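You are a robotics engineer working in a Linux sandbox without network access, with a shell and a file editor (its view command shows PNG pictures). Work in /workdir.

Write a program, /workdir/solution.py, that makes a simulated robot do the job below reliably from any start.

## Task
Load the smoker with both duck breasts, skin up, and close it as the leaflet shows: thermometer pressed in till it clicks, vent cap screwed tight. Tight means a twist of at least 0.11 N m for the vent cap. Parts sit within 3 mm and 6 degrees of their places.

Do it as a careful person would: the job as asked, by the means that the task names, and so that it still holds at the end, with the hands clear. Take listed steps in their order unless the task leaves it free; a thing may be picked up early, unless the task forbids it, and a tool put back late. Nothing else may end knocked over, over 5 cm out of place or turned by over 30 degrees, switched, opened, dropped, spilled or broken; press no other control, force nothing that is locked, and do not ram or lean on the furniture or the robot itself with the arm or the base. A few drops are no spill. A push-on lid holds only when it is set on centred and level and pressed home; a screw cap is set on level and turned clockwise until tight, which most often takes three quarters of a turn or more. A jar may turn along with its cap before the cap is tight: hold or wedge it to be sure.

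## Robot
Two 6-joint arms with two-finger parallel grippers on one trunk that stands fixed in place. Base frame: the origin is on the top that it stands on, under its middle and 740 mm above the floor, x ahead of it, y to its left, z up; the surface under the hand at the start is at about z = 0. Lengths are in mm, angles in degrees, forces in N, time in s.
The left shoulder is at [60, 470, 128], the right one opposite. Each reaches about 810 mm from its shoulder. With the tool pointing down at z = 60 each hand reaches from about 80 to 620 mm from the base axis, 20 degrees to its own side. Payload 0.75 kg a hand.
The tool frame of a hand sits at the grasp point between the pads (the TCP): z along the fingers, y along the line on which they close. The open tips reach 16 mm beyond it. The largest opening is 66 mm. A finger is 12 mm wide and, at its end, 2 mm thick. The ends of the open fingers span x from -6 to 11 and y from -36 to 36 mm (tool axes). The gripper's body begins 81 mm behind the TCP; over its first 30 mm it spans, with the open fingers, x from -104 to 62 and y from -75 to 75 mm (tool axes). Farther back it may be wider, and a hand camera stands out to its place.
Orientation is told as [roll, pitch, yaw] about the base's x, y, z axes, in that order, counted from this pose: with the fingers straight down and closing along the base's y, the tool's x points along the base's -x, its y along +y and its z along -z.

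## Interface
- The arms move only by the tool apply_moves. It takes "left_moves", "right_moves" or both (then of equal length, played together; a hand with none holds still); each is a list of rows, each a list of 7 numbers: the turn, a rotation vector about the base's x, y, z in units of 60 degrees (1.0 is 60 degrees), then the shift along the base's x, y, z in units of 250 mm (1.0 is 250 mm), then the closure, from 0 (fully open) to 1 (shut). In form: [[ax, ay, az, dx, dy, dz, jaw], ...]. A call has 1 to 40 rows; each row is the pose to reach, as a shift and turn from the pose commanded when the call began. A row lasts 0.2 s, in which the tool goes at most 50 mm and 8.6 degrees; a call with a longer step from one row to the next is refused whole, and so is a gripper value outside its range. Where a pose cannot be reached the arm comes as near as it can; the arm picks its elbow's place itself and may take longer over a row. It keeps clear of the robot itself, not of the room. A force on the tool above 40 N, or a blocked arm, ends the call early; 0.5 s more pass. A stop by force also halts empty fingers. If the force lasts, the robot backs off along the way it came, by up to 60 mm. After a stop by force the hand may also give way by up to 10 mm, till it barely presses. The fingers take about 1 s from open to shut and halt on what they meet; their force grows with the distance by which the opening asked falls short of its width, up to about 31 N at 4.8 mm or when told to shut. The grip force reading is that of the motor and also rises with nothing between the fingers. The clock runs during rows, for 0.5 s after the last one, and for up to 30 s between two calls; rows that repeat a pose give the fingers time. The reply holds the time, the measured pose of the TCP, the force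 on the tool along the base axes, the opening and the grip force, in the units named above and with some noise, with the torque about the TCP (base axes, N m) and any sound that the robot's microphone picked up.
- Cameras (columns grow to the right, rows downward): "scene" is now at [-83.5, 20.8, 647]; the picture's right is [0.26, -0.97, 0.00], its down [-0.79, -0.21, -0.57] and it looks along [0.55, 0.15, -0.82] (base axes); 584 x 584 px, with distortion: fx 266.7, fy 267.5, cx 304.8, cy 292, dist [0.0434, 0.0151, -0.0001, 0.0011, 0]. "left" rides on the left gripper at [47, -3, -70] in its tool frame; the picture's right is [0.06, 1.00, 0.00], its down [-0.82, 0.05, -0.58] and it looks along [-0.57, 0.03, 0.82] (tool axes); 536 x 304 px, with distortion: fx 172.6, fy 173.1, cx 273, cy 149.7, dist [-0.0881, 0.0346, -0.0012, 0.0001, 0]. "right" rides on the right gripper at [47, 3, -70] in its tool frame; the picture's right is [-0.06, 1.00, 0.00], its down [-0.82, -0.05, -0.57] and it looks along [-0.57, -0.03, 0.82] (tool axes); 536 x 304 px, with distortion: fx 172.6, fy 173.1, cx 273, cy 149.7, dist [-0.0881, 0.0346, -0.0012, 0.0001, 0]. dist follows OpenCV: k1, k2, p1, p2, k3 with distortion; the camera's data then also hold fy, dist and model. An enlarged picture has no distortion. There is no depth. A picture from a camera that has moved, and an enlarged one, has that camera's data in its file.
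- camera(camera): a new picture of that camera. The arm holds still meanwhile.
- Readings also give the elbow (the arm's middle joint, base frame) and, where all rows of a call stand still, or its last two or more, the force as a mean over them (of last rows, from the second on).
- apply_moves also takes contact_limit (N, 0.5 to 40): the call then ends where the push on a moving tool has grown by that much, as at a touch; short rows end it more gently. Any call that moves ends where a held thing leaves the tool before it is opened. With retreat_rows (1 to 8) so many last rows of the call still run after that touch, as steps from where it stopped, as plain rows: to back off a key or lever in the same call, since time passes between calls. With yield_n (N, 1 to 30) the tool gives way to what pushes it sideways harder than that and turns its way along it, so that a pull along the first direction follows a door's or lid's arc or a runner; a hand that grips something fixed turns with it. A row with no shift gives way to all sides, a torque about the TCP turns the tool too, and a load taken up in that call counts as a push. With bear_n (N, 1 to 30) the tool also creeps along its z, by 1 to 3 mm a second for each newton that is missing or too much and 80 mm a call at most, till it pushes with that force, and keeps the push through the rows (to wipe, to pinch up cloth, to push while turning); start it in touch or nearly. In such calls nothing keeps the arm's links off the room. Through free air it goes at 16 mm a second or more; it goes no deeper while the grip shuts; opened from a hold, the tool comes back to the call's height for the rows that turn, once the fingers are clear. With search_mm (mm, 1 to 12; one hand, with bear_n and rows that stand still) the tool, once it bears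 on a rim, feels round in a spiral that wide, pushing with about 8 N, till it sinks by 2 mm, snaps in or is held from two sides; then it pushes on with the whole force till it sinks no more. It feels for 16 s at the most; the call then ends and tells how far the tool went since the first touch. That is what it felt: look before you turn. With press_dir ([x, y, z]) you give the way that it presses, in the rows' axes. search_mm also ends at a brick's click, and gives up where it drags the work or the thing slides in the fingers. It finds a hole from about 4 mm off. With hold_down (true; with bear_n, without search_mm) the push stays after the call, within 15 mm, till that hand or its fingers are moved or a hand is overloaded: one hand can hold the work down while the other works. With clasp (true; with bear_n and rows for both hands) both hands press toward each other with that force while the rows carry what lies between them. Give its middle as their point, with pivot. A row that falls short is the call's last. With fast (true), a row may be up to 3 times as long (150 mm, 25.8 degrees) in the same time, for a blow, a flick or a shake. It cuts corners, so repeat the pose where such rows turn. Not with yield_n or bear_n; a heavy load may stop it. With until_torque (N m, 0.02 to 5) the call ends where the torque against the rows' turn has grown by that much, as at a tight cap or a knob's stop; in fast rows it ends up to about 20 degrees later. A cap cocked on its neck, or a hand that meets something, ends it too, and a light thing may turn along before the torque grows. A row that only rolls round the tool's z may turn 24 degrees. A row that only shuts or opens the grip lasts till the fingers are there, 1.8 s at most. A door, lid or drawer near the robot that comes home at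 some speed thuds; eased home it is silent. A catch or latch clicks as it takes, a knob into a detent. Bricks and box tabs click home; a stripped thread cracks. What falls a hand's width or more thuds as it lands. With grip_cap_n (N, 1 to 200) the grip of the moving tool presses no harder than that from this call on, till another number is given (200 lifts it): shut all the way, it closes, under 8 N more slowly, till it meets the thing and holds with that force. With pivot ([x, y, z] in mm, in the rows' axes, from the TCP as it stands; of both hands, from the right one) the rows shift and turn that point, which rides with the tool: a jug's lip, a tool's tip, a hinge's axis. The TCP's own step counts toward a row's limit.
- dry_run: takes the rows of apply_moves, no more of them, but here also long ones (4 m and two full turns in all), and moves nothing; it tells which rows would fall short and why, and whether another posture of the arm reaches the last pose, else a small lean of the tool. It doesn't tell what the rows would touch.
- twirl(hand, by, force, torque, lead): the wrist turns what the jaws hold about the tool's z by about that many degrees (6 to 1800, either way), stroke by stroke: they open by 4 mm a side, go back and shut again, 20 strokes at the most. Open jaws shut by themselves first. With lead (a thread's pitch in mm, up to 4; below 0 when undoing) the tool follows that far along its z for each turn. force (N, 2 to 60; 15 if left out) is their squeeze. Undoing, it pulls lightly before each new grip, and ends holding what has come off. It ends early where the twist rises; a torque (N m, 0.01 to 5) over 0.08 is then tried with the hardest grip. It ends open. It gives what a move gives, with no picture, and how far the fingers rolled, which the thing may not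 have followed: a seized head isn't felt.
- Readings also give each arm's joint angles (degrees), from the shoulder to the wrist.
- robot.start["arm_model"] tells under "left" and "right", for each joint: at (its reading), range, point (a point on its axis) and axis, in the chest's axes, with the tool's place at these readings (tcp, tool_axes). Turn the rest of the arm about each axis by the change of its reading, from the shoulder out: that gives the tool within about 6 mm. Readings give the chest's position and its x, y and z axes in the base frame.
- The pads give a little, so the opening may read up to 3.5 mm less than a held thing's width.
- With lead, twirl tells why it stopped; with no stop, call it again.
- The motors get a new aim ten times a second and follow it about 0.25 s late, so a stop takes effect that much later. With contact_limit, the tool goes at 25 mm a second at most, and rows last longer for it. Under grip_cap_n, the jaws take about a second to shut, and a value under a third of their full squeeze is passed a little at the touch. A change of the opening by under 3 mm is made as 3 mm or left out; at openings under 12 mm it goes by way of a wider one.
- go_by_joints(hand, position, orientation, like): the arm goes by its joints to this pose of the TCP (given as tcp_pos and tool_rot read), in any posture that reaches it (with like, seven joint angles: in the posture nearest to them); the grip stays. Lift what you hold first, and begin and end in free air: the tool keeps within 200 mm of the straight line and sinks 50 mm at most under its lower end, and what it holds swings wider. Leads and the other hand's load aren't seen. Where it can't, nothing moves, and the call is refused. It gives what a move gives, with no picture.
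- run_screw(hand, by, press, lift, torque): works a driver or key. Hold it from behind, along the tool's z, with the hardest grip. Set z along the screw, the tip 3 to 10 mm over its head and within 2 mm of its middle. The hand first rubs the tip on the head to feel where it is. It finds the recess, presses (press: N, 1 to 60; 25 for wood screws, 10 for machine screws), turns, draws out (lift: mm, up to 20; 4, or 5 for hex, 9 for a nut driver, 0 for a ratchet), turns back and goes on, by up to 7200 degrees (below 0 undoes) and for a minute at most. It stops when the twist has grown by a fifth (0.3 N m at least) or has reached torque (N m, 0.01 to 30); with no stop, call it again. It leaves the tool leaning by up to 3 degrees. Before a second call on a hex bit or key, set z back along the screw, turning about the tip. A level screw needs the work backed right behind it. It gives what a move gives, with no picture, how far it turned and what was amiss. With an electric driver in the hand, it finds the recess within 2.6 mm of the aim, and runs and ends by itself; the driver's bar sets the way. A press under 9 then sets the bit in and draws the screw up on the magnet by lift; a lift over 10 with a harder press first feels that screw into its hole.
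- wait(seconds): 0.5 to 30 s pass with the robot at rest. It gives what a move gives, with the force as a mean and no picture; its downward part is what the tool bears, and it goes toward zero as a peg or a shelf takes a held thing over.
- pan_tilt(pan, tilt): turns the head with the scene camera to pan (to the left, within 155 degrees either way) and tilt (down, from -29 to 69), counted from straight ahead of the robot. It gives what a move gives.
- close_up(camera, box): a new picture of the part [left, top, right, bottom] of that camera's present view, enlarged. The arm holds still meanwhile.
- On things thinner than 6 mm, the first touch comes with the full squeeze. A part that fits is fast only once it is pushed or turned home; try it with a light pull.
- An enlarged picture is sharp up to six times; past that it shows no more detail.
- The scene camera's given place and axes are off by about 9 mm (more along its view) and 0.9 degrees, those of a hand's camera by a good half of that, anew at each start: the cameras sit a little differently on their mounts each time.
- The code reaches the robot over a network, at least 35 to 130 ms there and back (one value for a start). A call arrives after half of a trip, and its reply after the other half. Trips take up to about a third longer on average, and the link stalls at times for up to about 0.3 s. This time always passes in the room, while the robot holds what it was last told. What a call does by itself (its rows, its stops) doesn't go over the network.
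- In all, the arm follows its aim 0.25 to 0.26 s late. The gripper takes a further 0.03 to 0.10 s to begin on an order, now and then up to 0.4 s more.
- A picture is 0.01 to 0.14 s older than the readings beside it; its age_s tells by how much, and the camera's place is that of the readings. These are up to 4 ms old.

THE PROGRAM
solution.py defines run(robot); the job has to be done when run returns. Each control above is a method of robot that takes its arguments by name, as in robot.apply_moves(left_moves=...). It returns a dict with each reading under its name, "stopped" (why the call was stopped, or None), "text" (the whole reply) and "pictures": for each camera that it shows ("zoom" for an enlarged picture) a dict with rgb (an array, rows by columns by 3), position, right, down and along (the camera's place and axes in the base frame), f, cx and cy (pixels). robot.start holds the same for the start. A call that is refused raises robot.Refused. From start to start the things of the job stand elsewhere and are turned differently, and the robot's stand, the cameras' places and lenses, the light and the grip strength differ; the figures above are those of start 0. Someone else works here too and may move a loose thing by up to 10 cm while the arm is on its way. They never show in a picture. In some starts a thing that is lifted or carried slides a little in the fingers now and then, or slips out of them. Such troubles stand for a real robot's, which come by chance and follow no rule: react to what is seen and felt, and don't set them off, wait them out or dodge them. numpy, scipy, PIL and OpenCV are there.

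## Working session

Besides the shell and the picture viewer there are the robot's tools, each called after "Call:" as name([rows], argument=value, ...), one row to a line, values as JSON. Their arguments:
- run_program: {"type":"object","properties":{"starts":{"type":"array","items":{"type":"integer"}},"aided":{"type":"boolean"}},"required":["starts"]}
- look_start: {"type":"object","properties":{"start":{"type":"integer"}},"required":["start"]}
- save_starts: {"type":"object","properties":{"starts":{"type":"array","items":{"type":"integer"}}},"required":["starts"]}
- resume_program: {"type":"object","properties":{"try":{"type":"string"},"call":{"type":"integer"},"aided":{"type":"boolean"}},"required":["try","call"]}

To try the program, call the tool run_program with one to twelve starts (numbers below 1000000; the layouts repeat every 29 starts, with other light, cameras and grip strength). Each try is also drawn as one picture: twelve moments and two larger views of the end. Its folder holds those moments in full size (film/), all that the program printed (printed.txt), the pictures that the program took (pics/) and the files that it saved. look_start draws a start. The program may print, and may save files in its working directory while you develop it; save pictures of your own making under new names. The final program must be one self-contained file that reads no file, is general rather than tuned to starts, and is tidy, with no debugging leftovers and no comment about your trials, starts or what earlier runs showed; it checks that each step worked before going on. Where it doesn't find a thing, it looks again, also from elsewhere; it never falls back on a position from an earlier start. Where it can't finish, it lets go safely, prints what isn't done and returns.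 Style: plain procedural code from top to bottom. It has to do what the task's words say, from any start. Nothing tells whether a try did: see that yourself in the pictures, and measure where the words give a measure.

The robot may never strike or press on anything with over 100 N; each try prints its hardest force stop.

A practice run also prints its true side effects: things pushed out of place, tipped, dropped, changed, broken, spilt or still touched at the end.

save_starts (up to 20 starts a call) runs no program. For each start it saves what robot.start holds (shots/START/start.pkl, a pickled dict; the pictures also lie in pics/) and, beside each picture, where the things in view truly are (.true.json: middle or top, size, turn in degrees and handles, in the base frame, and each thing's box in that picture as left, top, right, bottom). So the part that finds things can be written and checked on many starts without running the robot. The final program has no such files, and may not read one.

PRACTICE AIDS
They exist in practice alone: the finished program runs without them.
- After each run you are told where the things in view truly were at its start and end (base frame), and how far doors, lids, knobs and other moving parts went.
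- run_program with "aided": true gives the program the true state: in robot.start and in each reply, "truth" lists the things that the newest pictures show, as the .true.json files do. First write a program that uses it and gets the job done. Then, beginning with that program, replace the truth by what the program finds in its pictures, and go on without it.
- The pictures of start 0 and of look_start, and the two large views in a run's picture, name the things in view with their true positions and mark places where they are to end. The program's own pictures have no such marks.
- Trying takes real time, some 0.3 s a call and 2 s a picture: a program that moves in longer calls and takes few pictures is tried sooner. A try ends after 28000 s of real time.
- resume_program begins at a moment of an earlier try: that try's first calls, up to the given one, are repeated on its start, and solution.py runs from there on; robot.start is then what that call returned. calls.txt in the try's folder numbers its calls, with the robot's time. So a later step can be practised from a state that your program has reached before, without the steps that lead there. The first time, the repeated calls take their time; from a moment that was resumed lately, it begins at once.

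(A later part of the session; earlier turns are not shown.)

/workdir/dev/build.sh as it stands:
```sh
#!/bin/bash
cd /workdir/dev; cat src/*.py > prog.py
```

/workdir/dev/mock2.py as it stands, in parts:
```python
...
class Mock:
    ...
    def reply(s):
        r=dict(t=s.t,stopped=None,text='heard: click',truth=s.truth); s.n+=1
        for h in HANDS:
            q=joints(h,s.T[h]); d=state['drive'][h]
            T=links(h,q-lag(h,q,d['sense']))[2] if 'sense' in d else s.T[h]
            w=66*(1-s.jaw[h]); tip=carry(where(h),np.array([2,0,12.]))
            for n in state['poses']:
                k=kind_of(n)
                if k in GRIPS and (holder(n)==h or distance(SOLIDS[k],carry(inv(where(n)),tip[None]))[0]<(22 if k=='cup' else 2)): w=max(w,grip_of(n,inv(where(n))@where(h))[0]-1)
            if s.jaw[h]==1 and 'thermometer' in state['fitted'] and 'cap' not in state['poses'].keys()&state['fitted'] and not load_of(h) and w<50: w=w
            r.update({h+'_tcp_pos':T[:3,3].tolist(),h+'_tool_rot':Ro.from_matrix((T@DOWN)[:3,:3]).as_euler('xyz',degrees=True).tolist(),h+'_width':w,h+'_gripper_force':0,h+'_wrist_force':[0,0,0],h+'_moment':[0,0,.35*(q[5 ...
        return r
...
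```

```bash
cd /workdir/dev; cat src/50_move.py src/60_plan.py
```

```text
# ---------------------------------------------------------------- moving
# A joint rests short of its command by its sag and, against its last motion, by its friction.

STIFFNESS = np.array([60.0, 165.0, 420.0, 40.0, 115.0, 10.0])
SAG = np.array([0, -1.08, -0.42, -0.5, -0.25, 0])
FRICTION = np.array([0.2, 0.56, 0.48, 0.2, 0.28, 0.22])
SMALLEST_STEP = np.array([0.05, 0.06, 0.06, 0.1, 0.1, 0.1])


def home(hand):
    """Go to the waiting place by the joints, after which the commanded pose is known exactly."""
    place = [260, SHOULDER[hand][1], 290]
    note_reply(state['robot'].go_by_joints(hand=hand, position=place, orientation=[0, 0, 0]))
    state['drive'][hand].update(command=joints(hand, shift(*place) @ DOWN), sense=np.zeros(6), bias=np.zeros(6))


def note_reply(reply):
    state['reply'] = reply
    state['heard'] += [sound for sound in ('click', 'snap', 'crack') if sound in reply['text'].partition('heard:')[2].partition('\n')[0]]
    for hand in HANDS:
        note_joints(hand, joints(hand, read_pose(reply, hand)))


def levers(hand, q, point=(0, 0, 0)):
    """How a point of the tool moves with each joint, in m per radian."""
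    points = [carry(links(hand, q + change)[2], np.array(point, float)) for change in np.eye(7, 6, -1) * 0.1]
    return (np.array(points[1:]) - points[0]) / 1000 / np.radians(0.1)


def give(hand, q, force, point=(0, 0, 0)):
    """By how much the command has to lead the joints for the tool to push with this force."""
    return np.degrees(levers(hand, q, point) @ force / STIFFNESS)


def lag(hand, q, sense):
    elbow, wrist, tool = links(hand, q)
    outward = np.array([np.cos(np.radians(q[0])), np.sin(np.radians(q[0])), 0]) / 300
    e, w, t = ((T[:3, 3] - SHOULDER[hand]) @ outward for T in (elbow, wrist, tool))
    weight = np.cross(tool[:3, 2], [0, 0, -1])
    loads = np.array([0, 0.425 * e + 0.4 * w + 0.225 * t, 0.67 * w + 0.375 * t - 1.04 * e, weight @ wrist[:3, 2], weight @ wrist[:3, 1], 0])
    drive = state['drive'][hand]
    rest = SAG * loads + sense * (FRICTION + [0, 0.48, 0, 0, 0, 0] * abs(loads)) * drive['rub'] + drive['bias']
    return rest + (give(hand, q, [0, 0, drive['weight']]) if drive['weight'] else 0)


def send(hand, aims, step=40.0, **options):
    """Command these joint angles in turn, in rows of at most so many mm. Tells whether all rows were played."""
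    drive, rows = state['drive'][hand], []
    for a, b in zip([drive['command']] + aims, aims):
        for count in itertools.count(1):
            between = [a + (b - a) * i / count for i in range(count + 1)]
            tools = [links(hand, q)[2] for q in between]
            if all((np.array(apart(A, B)) <= [step, 8.2]).all() for A, B in zip(tools, tools[1:])):
                break
        rows += between[1:]
    while rows:
        origin, moves = links(hand, drive['command'])[2], []
        while rows and len(moves) < 40 and apart(origin, links(hand, rows[0])[2])[1] < 160:
            drive['command'] = rows.pop(0)
            T = links(hand, drive['command'])[2]
            moves.append(np.r_[untwist(T @ inv(origin))[3:] / 60, (T - origin)[:3, 3] / 250, drive['jaw']].tolist())
        note_reply(state['robot'].apply_moves(**{hand + '_moves': moves}, **options))
        if state['reply']['stopped']:
            drive.update(command=state['q'][hand].copy(), sense=np.zeros(6), bias=np.zeros(6))
            drive['emptied'] |= 'left the tool' in state['reply']['stopped']
            return False
        if 'out of reach' in state['reply']['text']:
            drive['command'] = state['q'][hand] + lag(hand, state['q'][hand], drive['sense'])
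            return False
    return True


def reading_for(hand, T):
    """The joint readings at which the tool is truly at T."""
    q = joints(hand, shift(*-state['errors'][SLOT[hand]][17:]) @ T)
    return q - joint_errors(hand, q, state['errors'])


def move(hand, path, step=40.0, free=True, **options):
    """Take the tool through these true poses. In free air the joints' lag is learnt on the way."""
    drive, begun = state['drive'][hand], state['q'][hand]
    aims, last, aim, sense = [], begun, drive['command'], drive['sense']
    drive['bias'] *= np.exp(-abs(reading_for(hand, path[-1]) - begun).max() / 60)
    for T in path:
        q = reading_for(hand, T)
        going = abs(q - last) > SMALLEST_STEP
        turning = going & (np.sign(q - last) != sense)
        sense = np.where(going, np.sign(q - last), sense)
        lead = lag(hand, q, sense)
        if len(path) > 1 and not aims and turning.any():
            aims.append(np.where(turning, last + lead, aim))
        aim, last = np.where(going, q + lead, aim), np.where(going, q, last)
        aims.append(aim)
    drive['sense'] = sense
    done = send(hand, aims, step, **options)
    if done and free:
        miss = np.clip(last - state['q'][hand], -0.5, 0.5) * (last != begun)
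        drive['bias'] = np.clip(drive['bias'] + 0.35 * miss, -0.8, 0.8)
        drive['rub'] = np.clip(drive['rub'] + 0.06 * miss * sense / FRICTION, 0.7, 1.4)
    return done


def straight(A, B, spacing=12.0):
    """Poses along the straight way from A to B."""
    change = untwist(inv(A) @ B)
    count = int(max(norm(change[:3]) / spacing, norm(change[3:]) / 6)) + 1
    return [A @ twist(change * i / count) for i in range(1, count + 1)]


def glide(hand, T, **options):
    return move(hand, straight(where(hand), T), **options)


def align(hand, T, near, level=0.8, point=(0, 0, 0)):
    """Bring a point of the tool (tool frame) to its place at the pose T, sparing the coarse wrist joints."""
    point = np.array(point, float)
    for _ in range(7):
        now = where(hand)
        miss = carry(T, point) - carry(now, point)
        turned = apart(now, T)[1] > level
        if not turned and norm(miss * [1, 1, 0.5]) < near:
            return True
        q = joints(hand, now)
        q[:3] += np.degrees(np.linalg.solve(levers(hand, q, point)[:3].T, miss / 1000))
        if not glide(hand, T if turned or norm(miss) > 5 else links(hand, q)[2]):
            return False
    return norm((carry(T, point) - carry(where(hand), point)) * [1, 1, 0.5]) < 2 * near


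def set_jaw(hand, width, **options):
    drive = state['drive'][hand]
    drive['jaw'] = float(np.clip(1 - width / 66, 0, 1))
    send(hand, [drive['command']] * 2, **options)
    return state['reply'][hand + '_width']


# ---------------------------------------------------------------- planning

BULK = {**SOLIDS, 'rack': SOLIDS['rack'] + [block(101.5, 65.5, 0, 25.5)]}
# Per kind: the height of the fingertips on the part, its width there and the squeeze.
GRIPS = {'cup': (7.5, 56, 20), 'puck': (11.2, 46.8, 20), 'tray': (6, 17.8, 200), 'rack': (36, 11.4, 200), 'duck': (3, 55, 6),
         'lid': (14, 37, 200), 'cap': (4, 31.6, 20), 'thermometer': (37, 44, 200)}
GRIPS_FROM_BELOW = {'cup': (10, 56, 20), 'cap': (11, 31.6, 20), 'thermometer': (24, 4.9, 200)}
SEATS = {'cup': ('pan', 0, 4), 'puck': ('pan', 0, 9.2), 'tray': ('pan', 0, 30.4), 'rack': ('pan', 0, 33.8), 'duck': ('pan', 50, 62),
         'lid': ('pan', 0, 87.5), 'cap': ('lid', VENT, 15.5), 'thermometer': ('lid', GROMMET, -15.5)}


def gripper_cloud(width):
    """Points on the gripper, each with the room that it needs."""
    points = []
    for solid in GRIPPER:
        ends = corners(solid)
        points += [line(a, b, int(norm(a - b) / 14) + 1)[:, :3] for a, b in itertools.combinations(ends, 2) if (a != b).sum() == 1] + [ends]
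    for finger in fingers(width):
        points += [line(finger[i], finger[j], 7)[:, :3] for i, j in ((2, 4), (3, 5), (4, 6), (5, 7), (0, 8), (1, 9), (6, 10))] + [finger]
    points = np.vstack(points)
    return np.c_[points, np.interp(points[:, 2], [-80, -30, 8], [7, 3, 0])]


def clearance(hand, cloud, poses, ignored=(), extra=()):
    """The least room that a cloud of points on a hand has to spare at these poses."""
    points = np.vstack([carry(T, cloud[:, :3]) for T in poses])
    least = np.minimum(points[:, 2], distance(ROBOT_PARTS, points))
    things = [(BULK[kind_of(name)], where(name)) for name in state['poses'] if name not in ignored]
    for other in HANDS:
        if other != hand and load_of(other):
            jaws = [block(12, 6, -60, 16, y=side * (state['reply'][other + '_width'] / 2 + 6)) for side in (1, -1)]
            things.append((GRIPPER + jaws, where(other)))
    for solids, T in [*things, *state['fixtures'].values(), *extra]:
        least = np.minimum(least, distance(solids, carry(inv(T), points)))
    return (least - np.tile(cloud[:, 3], len(poses))).min()


def strain(hand, T, reserve=3):
    """A cost for the arm's posture at T; endless where it can't be taken with this much in reserve."""
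    span = norm(T[:3, 3] - HAND * T[:3, 2] - SHOULDER[hand])
    if not 170 < span < 600 - 2 * reserve:
        return np.inf
    q = joints(hand, T) - state['errors'][SLOT[hand][:6]]
    spare = np.minimum(q - [-143, -103, 12, -123, 9, -169], [143, 70, 175, 123, 125, 169] - q)
    return np.inf if spare.min() < reserve else (np.maximum(18 - spare, 0) ** 2).sum() / 100 + (max(span - 560, 0) / 18) ** 2 + abs(q[5]) / 200


def grasp_pose(kind, azimuth, lean, roll=0.0, from_below=False):
    """The tool's pose in the part's frame. The rack's round handle goes deep between the pads."""
    T = turn(z=azimuth) @ turn(x=roll) @ turn(y=lean) @ DOWN @ shift(0 if kind == 'cap' else -2, 0, -1 if kind == 'rack' else -10)
    tips = -GRIPS_FROM_BELOW[kind][0] if from_below else GRIPS[kind][0]
    height = tips + 15.3 if kind == 'rack' else tips - carry(T, FINGER[:2])[:, 2].min()
    return turn(x=180 * from_below) @ shift(z=height) @ T


def grasps(kind, from_below=False):
    """The ways to take a part, each with a cost."""
    azimuths = (-90, 90) if kind in ('duck', 'rack') else range(0, 360, 15)
    rolls = (0, -10, 10, -20, 20, -30, 30) if kind == 'rack' else (0,)
    return [(grasp_pose(kind, azimuth, lean, roll, from_below), (np.hypot(lean, roll) / 18) ** 2)
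            for azimuth in azimuths for lean in range(-48, 49, 8) for roll in rolls]


def grip_of(name, grasp):
    """The width of a part in a grasp, the squeeze, and how far the jaws open to take it and to leave it."""
    _, width, squeeze = (GRIPS_FROM_BELOW if grasp[2, 2] > 0 and name in GRIPS_FROM_BELOW else GRIPS)[kind_of(name)]
    return width, squeeze, min(width + 24, 66), width + (6 if kind_of(name) == 'duck' else 10)


def seats(name):
    """The poses, in the frame of the part that carries it, at which a part counts as being in its place."""
    kind = kind_of(name)
    _, x, z = SEATS[kind]
    sides = [x]
    if kind == 'duck':
        taken = [(inv(where('pan')) @ where(other))[0, 3] for other in state['fitted'] if kind_of(other) == 'duck' and other != name]
        sides = [side for side in (x, -x) if all(side * other < 0 for other in taken)]
    return [shift(side, 0, z) @ turn(z=yaw) for side in sides for yaw in range(0, 360, 15 if kind in ROUND else 180)]


def off_pan(points):
    """How far the nearest of some points is from the pan, as seen from above."""
    return distance([block(120, 82.5, -1e4, 1e4)], carry(inv(where('pan')), np.atleast_2d(points))).min()


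def hover_height(name, T):
    """How far a part has to be lifted from the pose T to pass over the pan."""
    top, least = {'cap': (112, 30), 'thermometer': (112, 50)}.get(name, (94, 30))
    points = np.vstack([carry(T, EDGES[kind_of(name)][::4, :3]), T[:3, 3]])
    lowest = points[:, 2].min()
    return max(top + 8 - lowest, 20) if off_pan(points) < 3 and lowest < top + 50 else least


def blame(hand, T):
    """A cost for a pose of a hand that is like one at which it has failed."""
    return sum(6 for other, pose in state['failures'] if other == hand and (np.array(apart(pose, T)) < [25, 20]).all())


def best_way(name, source, hands, choices, targets):
    """The cheapest free way (cost, hand, grasp, target's number) to put a part at one of the targets.

    The part is taken at the pose source; without one it is in the hand already.
    """
    ways, known, held = [], {}, source is None
    lift, hovers = 0 if held else hover_height(name, source), [hover_height(name, target) for target, _ in targets]
    for hand, (grasp, effort) in itertools.product(hands, choices):
        if not held:
            T = source @ grasp
            effort += max(strain(hand, pose) for pose in (T, shift(z=lift) @ T, T @ shift(z=-45)))
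            effort += (tilt_of(T @ DOWN) / 30) ** 2 + blame(hand, T)
        for number, (target, extra) in enumerate(targets if effort < np.inf else ()):
            key = hand, (np.round(target @ grasp, 1) + 0.0).tobytes()
            if key not in known:
                known[key] = max(strain(hand, shift(z=z) @ target @ grasp, 0 if held else 3) for z in (0, hovers[number]))
                known[key] += blame(hand, target @ grasp)
            if known[key] + extra < np.inf:
                ways.append((effort + known[key] + extra, hand, grasp, number))
    wide, narrow = (gripper_cloud(width) for width in grip_of(name, choices[0][0])[2:])
    for cost, hand, grasp, number in sorted(ways, key=lambda way: way[0]):
        checks = [(narrow, [shift(z=z) @ targets[number][0] @ grasp for z in (0, 15, 30, 50)], [])]
        if not held:
            T = source @ grasp
            checks.append((wide, [T @ shift(z=-z) for z in (0, 20, 45)] + [shift(z=30) @ T], [(BULK[kind_of(name)], source)]))
        for cloud, poses, extra in checks:
            key = (np.round(poses[0], 1) + 0.0).tobytes(), len(extra)
            if key not in known:
                known[key] = clearance(hand, cloud, poses, [name], extra)
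            if known[key] < (-2 if held else -0.5):
                break
        else:
            return cost, hand, grasp, number
    return np.inf, None, None, None


def seat_targets(name):
    """The part's seats in the base frame. The lid's cost what its cap and its thermometer will."""
    targets = []
    for seat in seats(name):
        T, cost = where(SEATS[kind_of(name)][0]) @ seat, 0
        if name == 'lid':
            cost = min(strain(hand, T @ shift(VENT, 0, 30) @ turn(z=azimuth) @ DOWN) for hand in HANDS for azimuth in range(0, 360, 90))
            cost += carry(T, np.array([VENT, 0, 0]))[0] / 200
        targets.append((T, cost))
    return targets


def resting_places(name, inverted):
    """Free places on the table, those between the hands first: for each, the poses in which a part can lie there."""
    kind = kind_of(name)
    lying = shift(z=21.8) @ turn(y=61) @ shift(z=-44.4) if kind == 'thermometer' else np.eye(4)
    lying = shift(z=EDGES[kind][:, 2].max()) @ turn(x=180) if inverted else lying
    yaws = (0,) if kind in ('cup', 'puck', 'cap') else range(0, 360 if kind in ('lid', 'thermometer') else 180, 30)
    body = carry(lying, EDGES[kind][::5, :3])
    body[:, :2] += unit(body[:, :2]) * (abs(EDGES[kind][:, 6]).max() + 10)
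    for x, y in sorted(itertools.product(range(110, 500, 30), range(-420, 421, 30)), key=lambda place: 0.6 * place[0] + abs(place[1])):
        poses = []
        for T in (shift(x, y) @ turn(z=yaw) for yaw in yaws):
            points = carry(T, body)
            cells = tuple(np.clip((points[:, :2] - GRID[0, 0]) / CELL, 0, np.array(GRID.shape[:2]) - 1).astype(int).T)
            bare = state['bare'][cells].mean() > 0.95
            if bare or (kind in ('lid', 'tray', 'rack') and state['seen'][cells].all()):
                if clearance(holder(name), np.c_[points[:, :2], np.full((len(points), 2), [14.1, 0])], [np.eye(4)], [name]) > 14:
                    poses.append(shift(z=0 if bare else BOARD) @ T @ lying)
        if poses:
            yield poses


def meeting_places():
    """Poses in the air at which a hand offers a part's top to the other."""
    for x, z in ((260, 260), (300, 310), (220, 220)):
        yield [shift(x, 0, z) @ turn(z=azimuth) @ turn(y=tilt) for azimuth in (-90, 90) for tilt in (80, 95)]


def plan(name, aside=False):
    """The next leg of a part's way: (hand, grasp, goal, pose). The goal is its 'seat', the 'table' or the other 'hand'."""
    kind, giver, targets = kind_of(name), holder(name), seat_targets(name)
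    inverted = kind in GRIPS_FROM_BELOW and (state['poses'][name][2, 2] > 0 if giver else tilt_of(where(name)) > 125)
    meeting = inverted and not aside
    source, hands = (None, [giver]) if giver else (where(name), HANDS)
    choices = [(inv(state['poses'][name]), 0)] if giver else grasps(kind, inverted)
    cost, hand, grasp, number = (np.inf,) * 4 if inverted or aside else best_way(name, source, hands, choices, targets)
    best = cost, (hand, grasp, 'seat', seats(name)[number]) if cost < np.inf else None
    for count, poses in enumerate(meeting_places() if meeting else resting_places(name, inverted)):
        if best[0] < 12 + 4 * count or count > 40:
            break
        stops = []
        for T in poses:
            takers = [HANDS[int(T[1, 2] < 0)]] if meeting else HANDS
            onward = 0 if aside else best_way(name, T, takers, grasps(kind), targets)[0]
            stops += [(T @ turn(z=spin), onward + 6) for spin in range(0, 360, 15 if kind in ROUND else 360) if onward < np.inf]
        cost, hand, grasp, number = best_way(name, source, hands, choices, stops)
        if cost < best[0]:
            best = cost, (hand, grasp, 'hand' if meeting else 'table', stops[number][0])
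    return best[1]


def within_reach(hand, T):
    """T, drawn toward the shoulder as far as the arm needs it."""
    wrist = T[:3, 3] - HAND * T[:3, 2] - SHOULDER[hand]
    radius = norm(wrist[:2])
    allowed = np.clip(radius, 120, np.sqrt(596 ** 2 - wrist[2] ** 2))
    return shift(*wrist[:2] * (allowed / radius - 1)) @ T


def travel(hand, goal):
    """Take the tool, with what it holds, to a pose in free air by a way that touches nothing."""
    start, goal = where(hand), within_reach(hand, goal)
    held = load_of(hand)
    cloud = gripper_cloud(state['reply'][hand + '_width'])[::2]
    for name in held:
        points = carry(inv(start) @ where(name), EDGES[kind_of(name)][::3, :3])
        cloud = np.vstack([cloud, np.c_[points, np.zeros(len(points))]])
    needed = min(15, clearance(hand, cloud, [start, goal], held) - 2)
    routes = []
    for height, bow in itertools.product((0, 130, 160, 190, 230, 290), (0, 0.5, 1)):
        A, B = (within_reach(hand, shift(z=max(height - T[2, 3], 0)) @ T) for T in (start, goal))
        qa, qb = joints(hand, A), joints(hand, B)
        count = int(max(apart(A, B)[0] / 32, abs(qb - qa).max() / 6)) + 2
        route = straight(start, A, 25) if apart(start, A)[0] > 1 else []
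        for s in np.arange(1, count + 1) / count:
            s = s - np.sin(2 * np.pi * s) / 16
            T = links(hand, qa + (qb - qa) * s)[2]
            T[:3, 3] = (A + (B - A) * s)[:3, 3]
            T[0, 3] += bow * np.sin(np.pi * s) * (320 - T[0, 3])
            route.append(within_reach(hand, T))
        route += straight(B, goal, 25) if apart(B, goal)[0] > 1 else []
        routes.append((min(clearance(hand, cloud, route[1:-1] or route, held), needed), route))
        if routes[-1][0] >= needed:
            break
    return move(hand, max(routes, key=lambda entry: entry[0])[1], step=48)


def park(hand):
    """Send an empty hand to its waiting place."""
    if not load_of(hand) and apart(where(hand), shift(260, SHOULDER[hand][1], 290) @ DOWN)[0] > 50:
        travel(hand, shift(260, SHOULDER[hand][1], 290) @ DOWN)
        home(hand)


def make_room(hand):
    park(HANDS[hand == 'left'])
```

```bash
cd /workdir/dev; cat src/65_search.py src/70_act.py
```

```text
# ---------------------------------------------------------------- searching

SEARCH_ORDER = ('lid', 'tray', 'rack', 'duck1', 'duck2', 'cup', 'cap', 'puck', 'thermometer')
LEAST_WORTH = {'cup': 0.42, 'puck': 0.25, 'cap': 0.3, 'thermometer': 0.22}


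def centre(name):
    return carry(where(name), middle_of(kind_of(name)))


def level_at(name, point):
    """The height at which a part would rest at a point."""
    carrier, _, z = SEATS[kind_of(name)]
    return BOARD / 2 if off_pan(point) > 0 else z if carrier == 'pan' else 98


def adopt(name, camera, worth, T):
    """Believe a match if it is good enough."""
    if worth < LEAST_WORTH.get(name, 0.4):
        return False
    if name == 'puck' and T[2, 2] < 0:
        T = T @ shift(*2 * middle_of(name)) @ turn(x=180)
    set_part(name, T, FALLEN_SLACK if name in state['fallen'] else slack(kind_of(name)) + [8, 8, 0, 0, 0, 0])
    look(camera, name)
    return True


def best_match(matches):
    return max(matches, key=lambda match: match[0])


def find_pan(pictures):
    """Find the pan, with all that is in it, unless it still is where it was."""
    if 'pan' in state['poses'] and look('scene', 'pan')[0]:
        return True
    top = 'lid' if 'lid' in state['fitted'] else 'pan'
    worth, T = detect(top, pictures, 'scene', ['leaflet'], SEATS['lid'][2] * (top == 'lid'))
    if worth < 0.3:
        return False
    former = yaw_of(where('pan')) if 'pan' in state['poses'] else 0
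    set_part('pan', shift(*T[:2, 3]) @ turn(z=former + (yaw_of(T) - former + 90) % 180 - 90), [10, 10, 0.3, 0.15, 0.15, 3])
    return bool(look('scene', 'pan')[0])


def take_stock(suspect=None):
    """Look over the whole table for the pan, for the suspect part and for those that aren't where they were."""
    for hand in HANDS:
        park(hand)
    pictures = survey()
    if not find_pan(pictures):
        return False
    if 'leaflet' not in state['fixtures']:
        map_table(pictures)
    loose = [name for name in SEARCH_ORDER if name not in state['fitted'] and not holder(name)]
    lost = [name for name in loose if name == suspect or name not in state['poses'] or look('scene', name)[0] is False]
    last = {name: (where(name), centre(name)) for name in lost if name in state['poses']}
    for name in last:
        del state['poses'][name], state['parent'][name]
    for name in lost:
        matches = [detect(name, pictures, 'scene', [*state['poses'], 'leaflet'])]
        if name == suspect and name in last and matches[0][0] < 0.58:
            state['fallen'].add(name)
            matches.append(hunt(name, pictures, 'scene', last[name][1], 150, state['before']))
            middle = where('pan')[:3, 3]
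            matches.append(detect(name, pictures, 'scene', ['duck1', 'duck2'], level_at(name, middle), middle, 200))
        if not adopt(name, 'scene', *best_match(matches)) and name in last:
            set_part(name, last[name][0], slack(kind_of(name)))
    if 'holder' not in state['fixtures'] and 'thermometer' in state['poses']:
        worth, T = detect('holder', pictures, 'scene', [*state['poses'], 'leaflet'], BOARD)
        state['fixtures']['holder'] = SOLIDS['holder'], shift(*(T if worth > 0.5 else where('thermometer'))[:2, 3], BOARD)
    return True


def vantage(name, point, height):
    """Take the best placed hand to where its camera sees a point at a slant. Gives that hand."""
    marks, options = point + BALL * [20, 20, 4], []
    screens = [(SOLIDS[kind_of(other)], inv(where(other))) for other in state['poses'] if other != name]
    for hand, azimuth, lean in itertools.product(HANDS, range(0, 360, 20), (0, -15, 15, -30, 30)):
        T = shift(*point) @ turn(z=azimuth) @ turn(y=lean) @ DOWN @ shift(0.63 * height, 0, -height)
        cost = strain(hand, T) + norm(point - SHOULDER[hand]) / 150 + (lean / 15) ** 2
        if cost < np.inf and not load_of(hand):
            eye = (T @ state['mount'][hand])[:3, 3]
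            unseen = sum(hidden(solids, carry(view, eye), carry(view, marks)).mean() for solids, view in screens)
            options.append((cost + 20 * unseen, hand, T))
    for _, hand, T in sorted(options, key=lambda option: option[0]):
        if clearance(hand, gripper_cloud(66), [T]) > 15:
            make_room(hand)
            arrived = travel(hand, T)
            set_jaw(hand, 66)
            return hand if arrived else None
    return None


def inspect(name, point, height=90):
    """Look for a part round a point with a hand's camera, and learn how it lies."""
    kind, hand = kind_of(name), vantage(name, point, height)
    if hand is None:
        return False
    if name in state['fallen'] and name in state['poses'] and kind not in ROUND and look(hand, name)[0]:
        return True
    for margin in (1.2 * height, 30):
        pictures, radius = [snap_around(hand, point[None], size_of(kind) + margin)], size_of(kind) + margin + 10
        matches = [detect(name, pictures, hand, ['duck1', 'duck2'] * (kind == 'duck'), level_at(name, point), point, radius)]
        if name in state['fallen'] and kind in ROUND:
            matches.append(hunt(name, pictures, hand, point, min(margin, 70)))
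        worth, T = best_match(matches)
        if T is None:
            return False
        point = carry(T, middle_of(kind))
    return adopt(name, hand, worth, T)


def locate(name):
    """Make sure where a loose part lies, and if it is lost look for it all round the pan."""
    if name in state['poses']:
        plain = kind_of(name) not in ROUND and name not in state['fallen']
        if plain and look('scene', name)[0] or inspect(name, centre(name), 90 if kind_of(name) in ROUND else 150):
            return True
        del state['poses'][name], state['parent'][name]
    pan = where('pan')[:3, 3]
    for x, y in ((100, 190), (100, -190), (0, 0), (-150, 200), (-150, -200), (0, 420), (0, -420)):
        point = pan + [x, y, 10]
        if inspect(name, point + [0, 0, level_at(name, point)], 170):
            return kind_of(name) not in ROUND or inspect(name, centre(name))
    return False


def calibrate_arm(hand):
    """Learn an arm's errors from views of the pan."""
    middle = where('pan')[:3, 3]
    bearing = np.degrees(np.arctan2(*(middle - SHOULDER[hand])[1::-1]))
    for swing, height in ((0, 200), (60 * np.sign(bearing), 170)):
        if not (travel(hand, shift(*middle[:2], height) @ turn(z=bearing - swing) @ shift(x=-30) @ DOWN) and look(hand, 'pan')[0]):
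            return False
    return True


# ---------------------------------------------------------------- taking and putting

# Per kind: the heights over its seat of the last pause and of the release, and its weight.
LOWERING = {'cup': (9, -0.5, 0.8), 'puck': (14, -0.5, 0.2), 'tray': (5, 1, 4), 'rack': (5, 1, 2), 'duck': (7, 2, 2),
            'lid': (11, -0.5, 4), 'cap': (12, -0.5, 0.3), 'thermometer': (36, 20, 0.5)}
# Per kind: how far it may seem to be off its seat, sideways, upward and by angle.
LIMITS = {'cup': (3.5, 3, 5), 'puck': (4, 5, 7), 'tray': (2.3, 2.8, 4), 'rack': (2.3, 2.8, 4), 'duck': (2.3, 4, 4.5),
          'lid': (3, 2.2, 3), 'cap': (2.5, 3, 5), 'thermometer': (2.5, 23.5, 10)}
UNGUIDED = ('tray', 'rack', 'duck')


def calibrate_fingers(hand):
    """Find the hand camera's place from the fingers' edges."""
    views = []
    for width in (26, 66):
        edges = finger_edges(set_jaw(hand, width))
        views += [(snap(hand, box), edges) for box in (None, (170, 90, 375, 207))]
    state['mount'][hand] = inv(read_pose(state['reply'], hand)) @ camera_pose(views[-1][0])
    return measure_fingers(hand, views)


def holds(name):
    hand = holder(name)
    if hand is None or state['drive'][hand]['emptied']:
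        return False
    width = grip_of(name, state['poses'][name])[0]
    return max(width - 6, 1.2) < state['reply'][hand + '_width'] < width + 3


def close_in(name, hand, grasp):
    """Bring the open fingers round a part under the hand's camera. Fails if the part isn't there any more."""
    make_room(hand)
    if not travel(hand, where(name) @ grasp @ shift(z=-70)):
        return False
    set_jaw(hand, grip_of(name, grasp)[2])
    if not (look(hand, name)[0] or holder(name) and look('scene', name)[0]):
        return False
    for _ in range(3):
        align(hand, where(name) @ grasp @ shift(z=-32), 1.5, 1.5)
        loosen(name, [1, 1, 0.3, 0.3, 0.3, 1])
        if look(hand, name)[0] is False:
            return False
        miss = apart(where(hand), where(name) @ grasp @ shift(z=-32))[0]
        if miss < 2.5:
            break
    if miss > 5 or not glide(hand, where(name) @ grasp, step=12, free=False):
        return False
    look(hand, name)
    goal = where(name) @ grasp
    if apart(where(hand), goal)[0] > 1.5:
        align(hand, shift(z=where(hand)[2, 3] - goal[2, 3]) @ goal, 1.2, 2.5)
    return apart(where(hand), goal)[0] < 6


def back_off(hand, length):
    glide(hand, within_reach(hand, where(hand) @ shift(z=-length)), step=14)


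def take(name, hand, grasp):
    """Grip a part and lift it, or take it over from the other hand."""
    giver, lift, near = holder(name), hover_height(name, where(name)), close_in(name, hand, grasp)
    width, squeeze, opening, _ = grip_of(name, grasp)
    if not near or not max(width - 6, 1.2) < set_jaw(hand, 0, grip_cap_n=squeeze) < width + 3:
        state['failures'].append((hand, where(name) @ grasp))
        set_jaw(hand, opening, grip_cap_n=200)
        back_off(hand, 50)
        return False
    state['drive'][hand]['emptied'] = False
    state['fallen'].discard(name)
    set_part(name, where(name), [1.2, 1.2, 1.0, 2, 2.5, 2], hand)
    expect_load(hand, LOWERING[kind_of(name)][2])
    if giver:
        set_jaw(giver, state['reply'][giver + '_width'] + 24, grip_cap_n=200)
        back_off(giver, 60)
        park(giver)
    else:
        rise(hand, lift)
    if holds(name):
        look(hand, name)
    return holds(name)


def offset(name, target):
    """How far a part is from its target: sideways, upward and by angle."""
    T = inv(target) @ where(name)
    return norm(T[:2, 3]), T[2, 3], tilt_of(T) if kind_of(name) in ROUND else apart(target, where(name))[1]


def misfit(name):
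    """The offset of a part from its nearest seat."""
    targets = [where(SEATS[kind_of(name)][0]) @ seat for seat in seats(name)]
    return offset(name, min(targets, key=lambda target: sum(apart(target, where(name)))))


def rise(hand, height):
    glide(hand, within_reach(hand, shift(z=height) @ where(hand)), step=14)


def let_go(name, carrier=None):
    hand, opening = holder(name), grip_of(name, state['poses'][name])[3]
    set_part(name, where(name), [2, 2, 2, 2, 2, 1.5], carrier)
    set_jaw(hand, opening, grip_cap_n=200)
    rise(hand, max(hover_height(name, where(name)), 40))


def set_down(name, T):
    """Lay a held part on the table."""
    hand = holder(name)
    for lift in (35, 10, LOWERING[kind_of(name)][1] if kind_of(name) in UNGUIDED else 0):
        goal = shift(z=lift) @ T @ inv(state['poses'][name])
        if not ((travel(hand, goal) if lift > 20 else glide(hand, goal, step=8, free=lift > 5)) and holds(name)):
            return False
        if lift > 5:
            loosen(name, [0.6, 0.1, 0.6, 0.2, 1.2, 0.4])
            look(hand, name)
            look('scene', name)
    let_go(name)
    set_part(name, shift(*where(name)[:2, 3], T[2, 3]) @ shift(*-T[:3, 3]) @ T, slack(kind_of(name)))
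    return True


def hand_over(name, T):
    """Offer a held part at a pose in the air, and take it there with the other hand."""
    giver = holder(name)
    make_room(giver)
    if not (travel(giver, T @ inv(state['poses'][name])) and holds(name)):
        return False
    look(giver, name)
    look('scene', name)
    cost, hand, grasp, _ = best_way(name, where(name), [HANDS[giver == 'left']], grasps(kind_of(name)), seat_targets(name))
    return cost < np.inf and take(name, hand, grasp)


def watch(name, carrier):
    """Look at a held part and at its carrier. Tells whether both are about where they were expected."""
    loosen(name, [0.6, 0.1, 0.6, 0.2, 1.2, 0.4])
    answers = list(zip(look(holder(name), carrier, name), look('scene', carrier, name)))
    return all(any(pair) for pair in answers)


def steer(name, carrier, seat, lift, near):
    """Bring a held part to this height over its seat, which is given in the carrier's frame."""
    hand = holder(name)
    for _ in range(5):
        goal = shift(z=lift) @ where(carrier) @ seat @ inv(state['poses'][name])
        align(hand, goal, near * 0.7, 1.5 if kind_of(name) in ROUND else 0.8, state['poses'][name][:3, 3])
        if not (holds(name) and watch(name, carrier)):
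            return False
        side, up, angle = offset(name, where(carrier) @ seat)
        if side < near and abs(up - lift) < 2 * near and angle < 2:
            break
    return side < 2 * near


def put(name, seat):
    """Lower a held part on to its seat."""
    hand, carrier, (pause, release, _) = holder(name), SEATS[kind_of(name)][0], LOWERING[kind_of(name)]

    def goal(lift):
        return shift(z=lift) @ where(carrier) @ seat @ inv(state['poses'][name])

    hover = hover_height(name, where(carrier) @ seat)
    make_room(hand)
    if not (travel(hand, goal(hover)) and holds(name) and watch(name, carrier) and steer(name, carrier, seat, hover, 1.6)):
        return False
    for _ in range(4):
        if not (glide(hand, goal(pause), step=12) and steer(name, carrier, seat, pause, 0.9)):
            return False
        if kind_of(name) in UNGUIDED:
            return steer(name, carrier, seat, release, 0.9)
        for sway in (0, 1.5, 2.5):
            bottom = goal(release - sway)
            round_about = [shift(sway * np.cos(a), sway * np.sin(a)) @ bottom for a in np.arange(14) * np.pi / 6 if sway]
            move(hand, straight(where(hand), bottom) + round_about + [bottom] * bool(sway), step=6, free=False)
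            if not (holds(name) and watch(name, carrier)):
                return False
            side, up, _ = offset(name, where(carrier) @ seat)
            if (np.array([side, up]) < LIMITS[name][:2]).all():
                return True
            if side > 3.5:
                break
    return False


def in_place(name, excess=0.0):
    """Look at a part from the head, and tell whether it is within its limits; None if it is out of sight."""
    kind = kind_of(name)
    carrier, _, z = SEATS[kind]
    seen = look('scene', carrier, name)[1]
    if kind in UNGUIDED and abs(misfit(name)[1]) < 4.5 and tilt_of(where(name)) < 6:
        assume_level(name, carrier, z)
        loosen(name, [1.5, 1.5, 0, 0, 0, 1])
        look('scene', carrier, name)
    within = (np.array(misfit(name)) < np.array(LIMITS[kind]) + excess).all() and misfit(name)[1] > -6
    return seen if within else False


def seated(name, hand):
    """Look at a part that was put in, first with this hand's camera, and tell whether it sits in its place."""
    set_jaw(hand, 66)
    near = look(hand, SEATS[kind_of(name)][0], name)[1]
    park(hand)
    far = in_place(name)
    return bool(far or near and (np.array(misfit(name)) < LIMITS[kind_of(name)]).all())
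```

```bash
cd /workdir/dev; cat src/80_close.py src/90_run.py; cat harness.py exp12.py; cat lg.py
```

```text
# ---------------------------------------------------------------- pressing and screwing

def press_thermometer():
    """Push the dial straight down with the shut fingertips till it clicks."""
    name, options = 'thermometer', []

    def pose(way, tip):
        return shift(*carry(where(name), np.array([0, 0, 49.7]))) @ way @ shift(*-tip)

    for hand, azimuth, lean in itertools.product(HANDS, range(0, 360, 15), [*range(-46, -5, 4), *range(6, 47, 4)]):
        way = turn(z=azimuth) @ turn(y=lean) @ DOWN
        tip = min(FINGER[:2], key=lambda corner: carry(way, corner)[2])
        T = pose(way, tip)
        cost = max(strain(hand, shift(z=z) @ T) for z in (-15, 40)) + (lean / 12) ** 2 + (joints(hand, T)[3] / 8) ** 2
        options.append((cost, hand, way, tip))
    cost, hand, way, tip = min(options, key=lambda option: option[0])
    if cost == np.inf:
        return False
    make_room(hand)
    travel(hand, shift(z=40) @ pose(way, tip))
    set_jaw(hand, 66)
    if not look(hand, 'lid', name)[1]:
        return False
    set_jaw(hand, 0, grip_cap_n=200)
    align(hand, shift(z=5) @ pose(way, tip), 1.0, 2.0, tip)
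    glide(hand, shift(z=-2) @ pose(way, tip), step=5, free=False)
    state['heard'].clear()
    touch = carry(where(hand), tip)
    outward = unit((touch - SHOULDER[hand]) * [1, 1, 0])
    for force, sway in itertools.product(range(9, 46, 3), (0, 0.12, -0.12)):
        q = state['q'][hand]
        pushed = send(hand, [q + lag(hand, q, np.zeros(6)) + give(hand, q, force * (sway * outward - [0, 0, 1]), tip)], step=8)
        if not pushed or state['heard'] or norm((carry(where(hand), tip) - touch)[:2]) > 8:
            break
    if state['heard'] and pushed:
        q = state['q'][hand]
        send(hand, [q + lag(hand, q, np.zeros(6)) + give(hand, q, [0, 0, -force], tip)], step=8)
    sunk = touch[2] - carry(where(hand), tip)[2]
    rise(hand, 45)
    set_jaw(hand, 66)
    clicked = bool({'click', 'snap'} & set(state['heard']))
    set_part(name, where('lid') @ seats(name)[0] if clicked else where(name) @ shift(z=-sunk / 2), [1, 1, 4, 2, 2, 1], 'lid')
    seen = look(hand, 'lid', name)[1]
    return clicked and seen is not False and misfit(name)[1] < 4


def twist_felt(hand):
    return -np.array(state['reply'][hand + '_moment']) @ where(hand)[:3, 2]


def screw_stroke(hand):
    """Turn the held cap clockwise as far as the wrist goes. Tells whether it came tight; None if it went wrong."""
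    drive, firm = state['drive'][hand], 0
    while state['q'][hand][5] < 148:
        turned = send(hand, [drive['command'] + [0, 0, 0, 0, 0, 3 if firm else 8]])
        if not turned or state['reply'][hand + '_width'] < GRIPS['cap'][1] - 5:
            return None
        firm = firm + 1 if twist_felt(hand) > 0.15 else 0
        if firm >= 2 and twist_felt(hand) > 0.3 or firm >= 7:
            return True
    return False


def tighten_cap():
    """Turn the cap clockwise, stroke by stroke, till it is tight."""
    name = 'cap'
    set_part(name, shift(*where(name)[:3, 3]), [1, 1, 1, 0.5, 0.5, 0], 'lid')
    options = [(strain(hand, where(name) @ way, 0) + abs(joints(hand, where(name) @ way)[5] + 145) / 10, hand, way)
               for hand in HANDS for way in (grasp_pose(name, azimuth, 0) for azimuth in range(0, 360, 5))]
    cost, hand, way = min(options, key=lambda option: option[0])
    if cost == np.inf:
        return False
    tight = False if close_in(name, hand, way) else None
    for _ in range(10):
        if tight is not False:
            break
        set_jaw(hand, 0, grip_cap_n=200)
        tight = screw_stroke(hand)
        set_jaw(hand, 50, grip_cap_n=200)
        if tight is False:
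            send(hand, [state['drive'][hand]['command'] + [0, 0, 0, 0, 0, -145 - state['q'][hand][5]]])
            loosen(name, [0.5, 0.5, 1, 0.3, 0.3, 0])
            if not (look(hand, name)[0] and align(hand, where(name) @ way, 1.2, 2.0)):
                tight = None
    rise(hand, 45)
    set_jaw(hand, 66)
    loosen(name, [1, 1, 1.5, 1, 1, 0])
    seen = look(hand, 'lid', name)[1]
    side, up, angle = misfit(name)
    return bool(tight) and seen is not False and side < 3 and up < 0 and angle < 5


# ---------------------------------------------------------------- the job

FINISH = {'thermometer': press_thermometer, 'cap': tighten_cap}
RESTING_ON = {'tray': ('duck2', 'duck1', 'rack'), 'rack': ('duck2', 'duck1'), 'duck1': (), 'duck2': ()}


def advance(name, aside=False):
    """Bring a part one leg nearer to its seat, or lay it aside. Tells whether that went as planned."""
    carrier = SEATS[kind_of(name)][0]
    if not holder(name):
        leg = plan(name, aside) if locate(name) else None
        if not (leg and take(name, *leg[:2])):
            return False
    leg = plan(name, aside) or plan(name, True)
    if leg is None:
        return False
    hand, grasp, goal, T = leg
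    if not {'seat': put, 'table': set_down, 'hand': hand_over}[goal](name, T):
        if holds(name):
            state['failures'].append((hand, (where(carrier) @ T if goal == 'seat' else T) @ grasp))
        return False
    if goal == 'seat':
        let_go(name, carrier)
        if name == 'thermometer':
            set_part(name, where(name) @ shift(z=-6), [1.5, 1.5, 4, 2, 2, 1], carrier)
        if seated(name, hand):
            state['fitted'].add(name)
        else:
            state['fallen'].add(name)
    return True


def recover(name):
    """After a leg that failed: get clear, and see where everything is now."""
    hand = holder(name)
    if hand and not holds(name):
        let_go(name)
        state['fallen'].add(name)
        T = where(name)
        set_part(name, shift(*T[:2, 3], level_at(name, T[:3, 3])) @ turn(z=yaw_of(T)), FALLEN_SLACK)
    elif hand:
        rise(hand, hover_height(name, where(name)))
        travel(hand, shift(260, 0.6 * SHOULDER[hand][1], 200) @ shift(*-where(hand)[:3, 3]) @ where(hand))
        if holds(name):
            loosen(name, [3, 0.3, 3, 1, 6, 2])
            look(hand, name)
    take_stock(name)


def install(name):
    for hand in HANDS:
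        park(hand)
    state['before'], state['failures'] = survey(), []
    for _ in range(12):
        if name not in state['fitted']:
            if not advance(name):
                recover(name)
        elif name not in FINISH or FINISH[name]():
            return True
        else:
            take_stock()
            if in_place(name, 2) is False:
                state['fitted'].discard(name)
                recover(name)
    return False


def lay_aside(name):
    state['fitted'].discard(name)
    for _ in range(4):
        if advance(name, aside=True):
            return True
        recover(name)
    return False


def mend_contents():
    """Take back a part in the open pan that has shifted, and take out what lies on it. Gives the parts to put in again."""
    for name, above in RESTING_ON.items():
        if name in state['fitted'] and 'lid' not in state['fitted']:
            loosen(name, [2, 2, 0, 0, 0, 1])
            if in_place(name, 0.6) is False and in_place(name, 0.6) is False and misfit(name)[0] > 2.9:
                removed = [other for other in above if other in state['fitted'] and lay_aside(other)]
                state['fitted'].discard(name)
                return [name, *reversed(removed)]
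    return []


def prepare():
    """Get to know the cameras, the arms and the table."""
    for hand in HANDS:
        home(hand)
    if not (all(calibrate_fingers(hand) or calibrate_fingers(hand) for hand in HANDS) and (take_stock() or take_stock())):
        return False
    for hand in HANDS:
        make_room(hand)
        if not (calibrate_arm(hand) or take_stock() and calibrate_arm(hand)):
            return False
    return True


def clear_hands():
    """Lay down whatever is still held, and take both hands away."""
    for hand in HANDS:
        for name in load_of(hand):
            if not lay_aside(name) and holder(name):
                let_go(name)
        park(hand)


def run(robot):
    begin(robot)
    todo = list(PARTS[1:])
    try:
        for _ in range(20 if prepare() else 0):
            if not (todo and install(todo[0])):
                break
            todo = mend_contents() + todo[1:]
    except robot.Refused as refusal:
        print('A call was refused:', refusal)
    clear_hands()
    print('Not done: ' + ', '.join(todo) if todo else 'The smoker is loaded and closed.')
from off import *
LOG=open('log.txt','w'); N=[0]; VIEWS=[]
os.makedirs('ov',exist_ok=True)
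def pr(*a): print(f"[{state['reply'].get('t',0):.0f}]",*a,file=LOG,flush=True)
def f1(v): return ' '.join(f'{x:.1f}' for x in np.ravel(v))
def wrap(name,after):
    g=getattr(P,name)
    def w(*a,**k):
        r=g(*a,**k); after(r,*a,**k); return r
    setattr(P,name,w); globals()[name]=w
_fit=P.fit; LAST={}
def fitw(views,T,root,*a,**k):
    r=_fit(views,T,root,*a,**k); LAST.update(T0=T,T=T@twist(root@r[0]),sup=r[2],m=norm(r[0]),d=root@r[0]); return r
P.fit=fitw
_snap=P.snap
def snapw(cam,box=None):
    p=_snap(cam,box); N[0]+=1; p['no']=N[0]; return p
P.snap=snapw
def m_after(r,p,cam,name,*a,**k):
    q=LAST['sup'].mean() if len(LAST['sup']) else 0; sc=screens_for(name,cam+' camera')
    if 'no' not in p: return
    pr(f"  see#{p['no']} {cam[0]} {name} {'ok' if r else 'FAIL' if r is False else 'none'} q{q:.2f} n{len(LAST['sup'])} m{LAST['m']:.1f} d {f1(LAST['d'])}")
    p['ov']=overlay(p,kind_of(name),LAST['T'],sc,im=p.get('ov'),col=(0,0,255) if 'ov' not in p else (0,255,0))
    im=p['ov'].copy(); cv2.putText(im,f"#{p['no']} {name} {q:.2f} t{state['reply'].get('t',0):.0f}",(4,16),0,.5,(0,255,255),1); cv2.imwrite(f"ov/{p['no']:03d}.jpg",im)
    VIEWS.append(dict(no=p['no'],name=name,cam=cam,T=LAST['T'],T0=LAST['T0'],q=q,ok=bool(r),sc=sc,f=p['f'],cx=p['cx'],cy=p['cy'],mask=np.packbits(p['mask']<1e4),held=holder(name),W=where(name)))
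wrap('measure',m_after)
DRV=[]
def r_after(r,reply):
    if 'drive' in state: DRV.append({h:(state['drive'][h].get('command',state['q'][h]).copy(),state['q'][h].copy(),reply[h+'_wrist_force'],reply[h+'_moment'],reply['t']) for h in HANDS})
    if reply.get('stopped'): pr('  STOP',reply['stopped'])
    t=reply.get('text','')
    for l in t.split('\n'):
        if any(w in l.lower() for w in('heard','short','felt')): pr('  TEXT',l[:200])
wrap('note_reply',r_after)
_sj=P.set_jaw
def set_jaw(h,w,**k):
    T=where(h); r=_sj(h,w,**k); pr(f"  jaw {h[0]} {w:.0f} -> {r} F{state['reply'][h+'_gripper_force']} moved {f1((where(h)-T)[:3,3])}"); return r
P.set_jaw=set_jaw
wrap('offset',lambda r,n,T: pr('  off',n,f1(r),'xy',f1((inv(where('pan'))@where(n))[:2,3]),'F',(state['reply'][holder(n)+'_wrist_force'][2],round(state['errors'][SLOT[holder(n)][16]],2)) if holder(n) else ''))
for n in('take','put','calibrate_fingers','calibrate_arm','close_in','set_down','hand_over','seated','inspect','locate','take_stock','find_pan','press_thermometer','tighten_cap','screw_stroke','recover','install','in_place','lay_aside'):
    wrap(n,lambda r,*a,n=n,**k: pr(n.upper(),*[x for x in a if isinstance(x,str)],r,f'cpu {time.process_time():.0f}'))
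P.FINISH.update(thermometer=P.press_thermometer,cap=P.tighten_cap)
wrap('travel',lambda r,h,T: r or pr('TRAVEL',h,False))
wrap('plan',lambda r,n,*a: pr('PLAN',n,*((r[0],r[2],f'lean {tilt_of(r[1]@DOWN):.0f}',f1(r[3][:3,3]),f'{yaw_of(r[3]):.0f}') if r else ['none'])))
def d_after(r,n,pics,cam,*a):
    pr('  detect',n,cam,f"#{pics[0].get('no')} {r[0]:.2f}",*([f1(r[1][:3,3]),f'yaw {yaw_of(r[1]):.0f} tilt {tilt_of(r[1]):.0f}'] if r[1] is not None else []))
wrap('detect',d_after)
TRACE=[0]
def s_after(r,h,*a,**k):
    if TRACE[0]:
        R=state['reply']; pr('    R',f1(where(h)[:3,3]),'F',R[h+'_wrist_force'],'Mz %.3f'%P.twist_felt(h),'q5 %.0f'%state['q'][h][5],'w',R[h+'_width'],R[h+'_gripper_force'])
wrap('send',s_after)
def traced(n):
    g=getattr(P,n)
    def w(*a):
        TRACE[0]=1; r=g(*a); TRACE[0]=0; return r
    setattr(P,n,w); return w
traced('screw_stroke'); P.FINISH['thermometer']=traced('press_thermometer')
def dump(): pickle.dump(VIEWS,open('views.pkl','wb')); pickle.dump(DRV,open('drv.pkl','wb'))
def report(robot,only=None,far=125):
    r=robot.close_up(camera='scene',box=[0,0,584,584]); N[0]+=1
    if not r.get('truth'): return
    tr=truths(r['truth']); pan=truepose(tr['pan'])
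    for n,t in tr.items():
        d=inv(pan)@truepose(t); d=d if abs(yaw_of(inv(pan)@where('pan')))<90 else turn(z=180)@d
        if n!='pan' and norm(d[:2,3])<far and (only is None or kind_of(only)==kind_of(n)): pr('TRUE',n,f1(d[:3,3]),f"yaw {yaw_of(d):.0f} tilt {t['tilt']}",'| believed',*([f1((inv(where('pan'))@where(only or n))[:3,3]),f'tilt {tilt_of(where(only or n)):.0f}'] if (only or n) in state['poses'] else []))
wrap('hunt',lambda r,n,pics,cam,*a: pr('  hunt',n,cam,f"#{pics[0].get('no')} {r[0]:.2f}",*([f1(r[1][:3,3]),f'yaw {yaw_of(r[1]):.0f} tilt {tilt_of(r[1]):.0f}'] if r[1] is not None else [])))
wrap('mend_contents',lambda r: r and pr('MEND',r,False))
from harness import *
import harness,traceback
def run(robot):
    if type(robot).__name__!='Mock':
        wrap('seated',lambda r,*a: report(robot,a[0])); wrap('recover',lambda r,*a: report(robot,a[0],1e4))
    try: P.run(robot); report(robot)
    except Exception: pr(traceback.format_exc())
    pr('END',sorted(state['fitted']),f'cpu {time.process_time():.0f}'); dump()
# python lg.py RUN [START]: short log
import sys,glob,re
for d in sorted(glob.glob(f'/workdir/runs/{sys.argv[1]}_start{sys.argv[2] if len(sys.argv)>2 else "*"}')):
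    s=int(d.split('start')[1]); L=open(d+'/log.txt').read(); out=[]; TR={}; last=None
    for l in L.split('\n'):
        m=re.match(r'\[(\d+)\] +(.*)',l)
        if not m: continue
        t,w=m.group(1),m.group(2).split()
        if not w: continue
        if w[0]=='PLAN': last=w
        if w[0]=='TAKE' and 'True' in w: out.append(f"{w[1][:2]}{w[1][-1] if 'duck' in w[1] else ''}:{w[2][0]}{last[5] if len(last)>5 else ''}")
        if w[0] in('SET_DOWN','HAND_OVER') and 'True' in w: out.append('>')
        if w[0]=='STOP': out.append(f"[{t} {'SLIP' if 'left the' in l else 'STOP '+l.split('): ')[-1][:44]}]")
        if w[0]=='TEXT' and 'snap' not in l: out.append(f"[{t} {l.split('TEXT')[1][-60:].strip() if 'reach' in l else w[-1]}]")
        if w[0].isupper() and ('False' in w or 'None' in w or 'none' in w) and w[0] not in('RECOVER',) and not(w[0]=='SCREW_STROKE' and 'False' in w): out.append(f"[{t} {' '.join(w[:w.index('cpu')-1] if 'cpu' in w else w).lower()}]")
        if w[0]=='TRUE': TR[w[1]]=w[2:]
        if w[0]=='END': out.append(f'END t{t} cpu{w[-1]}')
    print(f'== {s} L{s%29}',' '.join(out)[:900])
    print('     ',' | '.join(f"{n[:3]} {float(v[0]):.0f},{float(v[1]):.0f},{float(v[2]):.0f}"+(f" y{(int(v[4])+90)%180-90}" if n[:3] in('tra','rac','duc','lid') else '')+(f" t{v[6]}" if v[6]!='0' else '') for n,v in TR.items()))
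    if 'Traceback' in L: print(L[L.index('Traceback'):][-700:])
```

```bash
cd /workdir/dev; sed -i "s/<(22 if k=='cup' else 2))/<(22 if k=='cup' else 10 if k=='rack' else 2))/" mock.py mock2.py; diff mock.py mock2.py | head -30; ./build.sh; timeout 560 python mock.py exp12 0 2 3 4 5 7 15 2>&1 | tail -30
```

```text
3c3
< os.makedirs('/tmp/mock_start99',exist_ok=True); os.chdir('/tmp/mock_start99'); sys.path.insert(0,'/workdir/dev')
---
> os.makedirs('/tmp/mock_start98',exist_ok=True); os.chdir('/tmp/mock_start98'); sys.path.insert(0,'/workdir/dev')
The smoker is loaded and closed.
== 0 350s 537c cpu 16 cup:l0 puc:l0 tra:l0 rac:l0 duc:l8 duc:r0 >140,0 duc:l0 lid:l32 the:r32 cap:l0
The smoker is loaded and closed.
== 2 391s 517c cpu 17 cup:l0 puc:l0 tra:l0 rac:l0 duc:l8 duc:r16 lid:r24 the:r164 the:r164 >260,0 cap:r16 >110,0 cap:l8
The smoker is loaded and closed.
== 3 392s 565c cpu 34 cup:l0 puc:l0 tra:l0 rac:l0 duc:l8 duc:r16 >110,0 duc:l32 lid:l32 the:r8 >76,49 the:l16 cap:l0
The smoker is loaded and closed.
== 4 338s 475c cpu 15 cup:l0 puc:l0 tra:l0 rac:l0 duc:r16 duc:r40 lid:r24 the:r48 cap:r8
The smoker is loaded and closed.
== 5 359s 500c cpu 15 cup:l0 >140,60 cup:r0 puc:l24 tra:l24 rac:l26 duc:r0 duc:r0 lid:r0 the:r24 cap:r0
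Not done: cap
== 7 790s 1041c cpu 59 cup:l0 puc:l0 tra:l0 rac:l0 duc:l8 duc:r0 >140,0 duc:l0 lid:r32 the:r24 >106,19 the:l32 cap:r16 [TIGHTEN_CAP False cpu] [TIGHTEN_CAP False cpu] [TIGHTEN_CAP False cpu] [TIGHTEN_CAP False cpu] [TIGHTEN_CAP False cpu] [TIGHTEN_CAP False cpu] [TIGHTEN_CAP False cpu] [TIGHTEN_CAP False cpu] [TIGHTEN_CAP False cpu] [TIGHTEN_CAP False cpu] [TIGHTEN_CAP False cpu] [INSTALL cap False]
The smoker is loaded and closed.
== 15 359s 540c cpu 16 cup:l0 puc:l0 tra:l0 rac:l0 duc:l8 duc:r16 >110,0 duc:l40 lid:l24 the:r32 cap:l0
```

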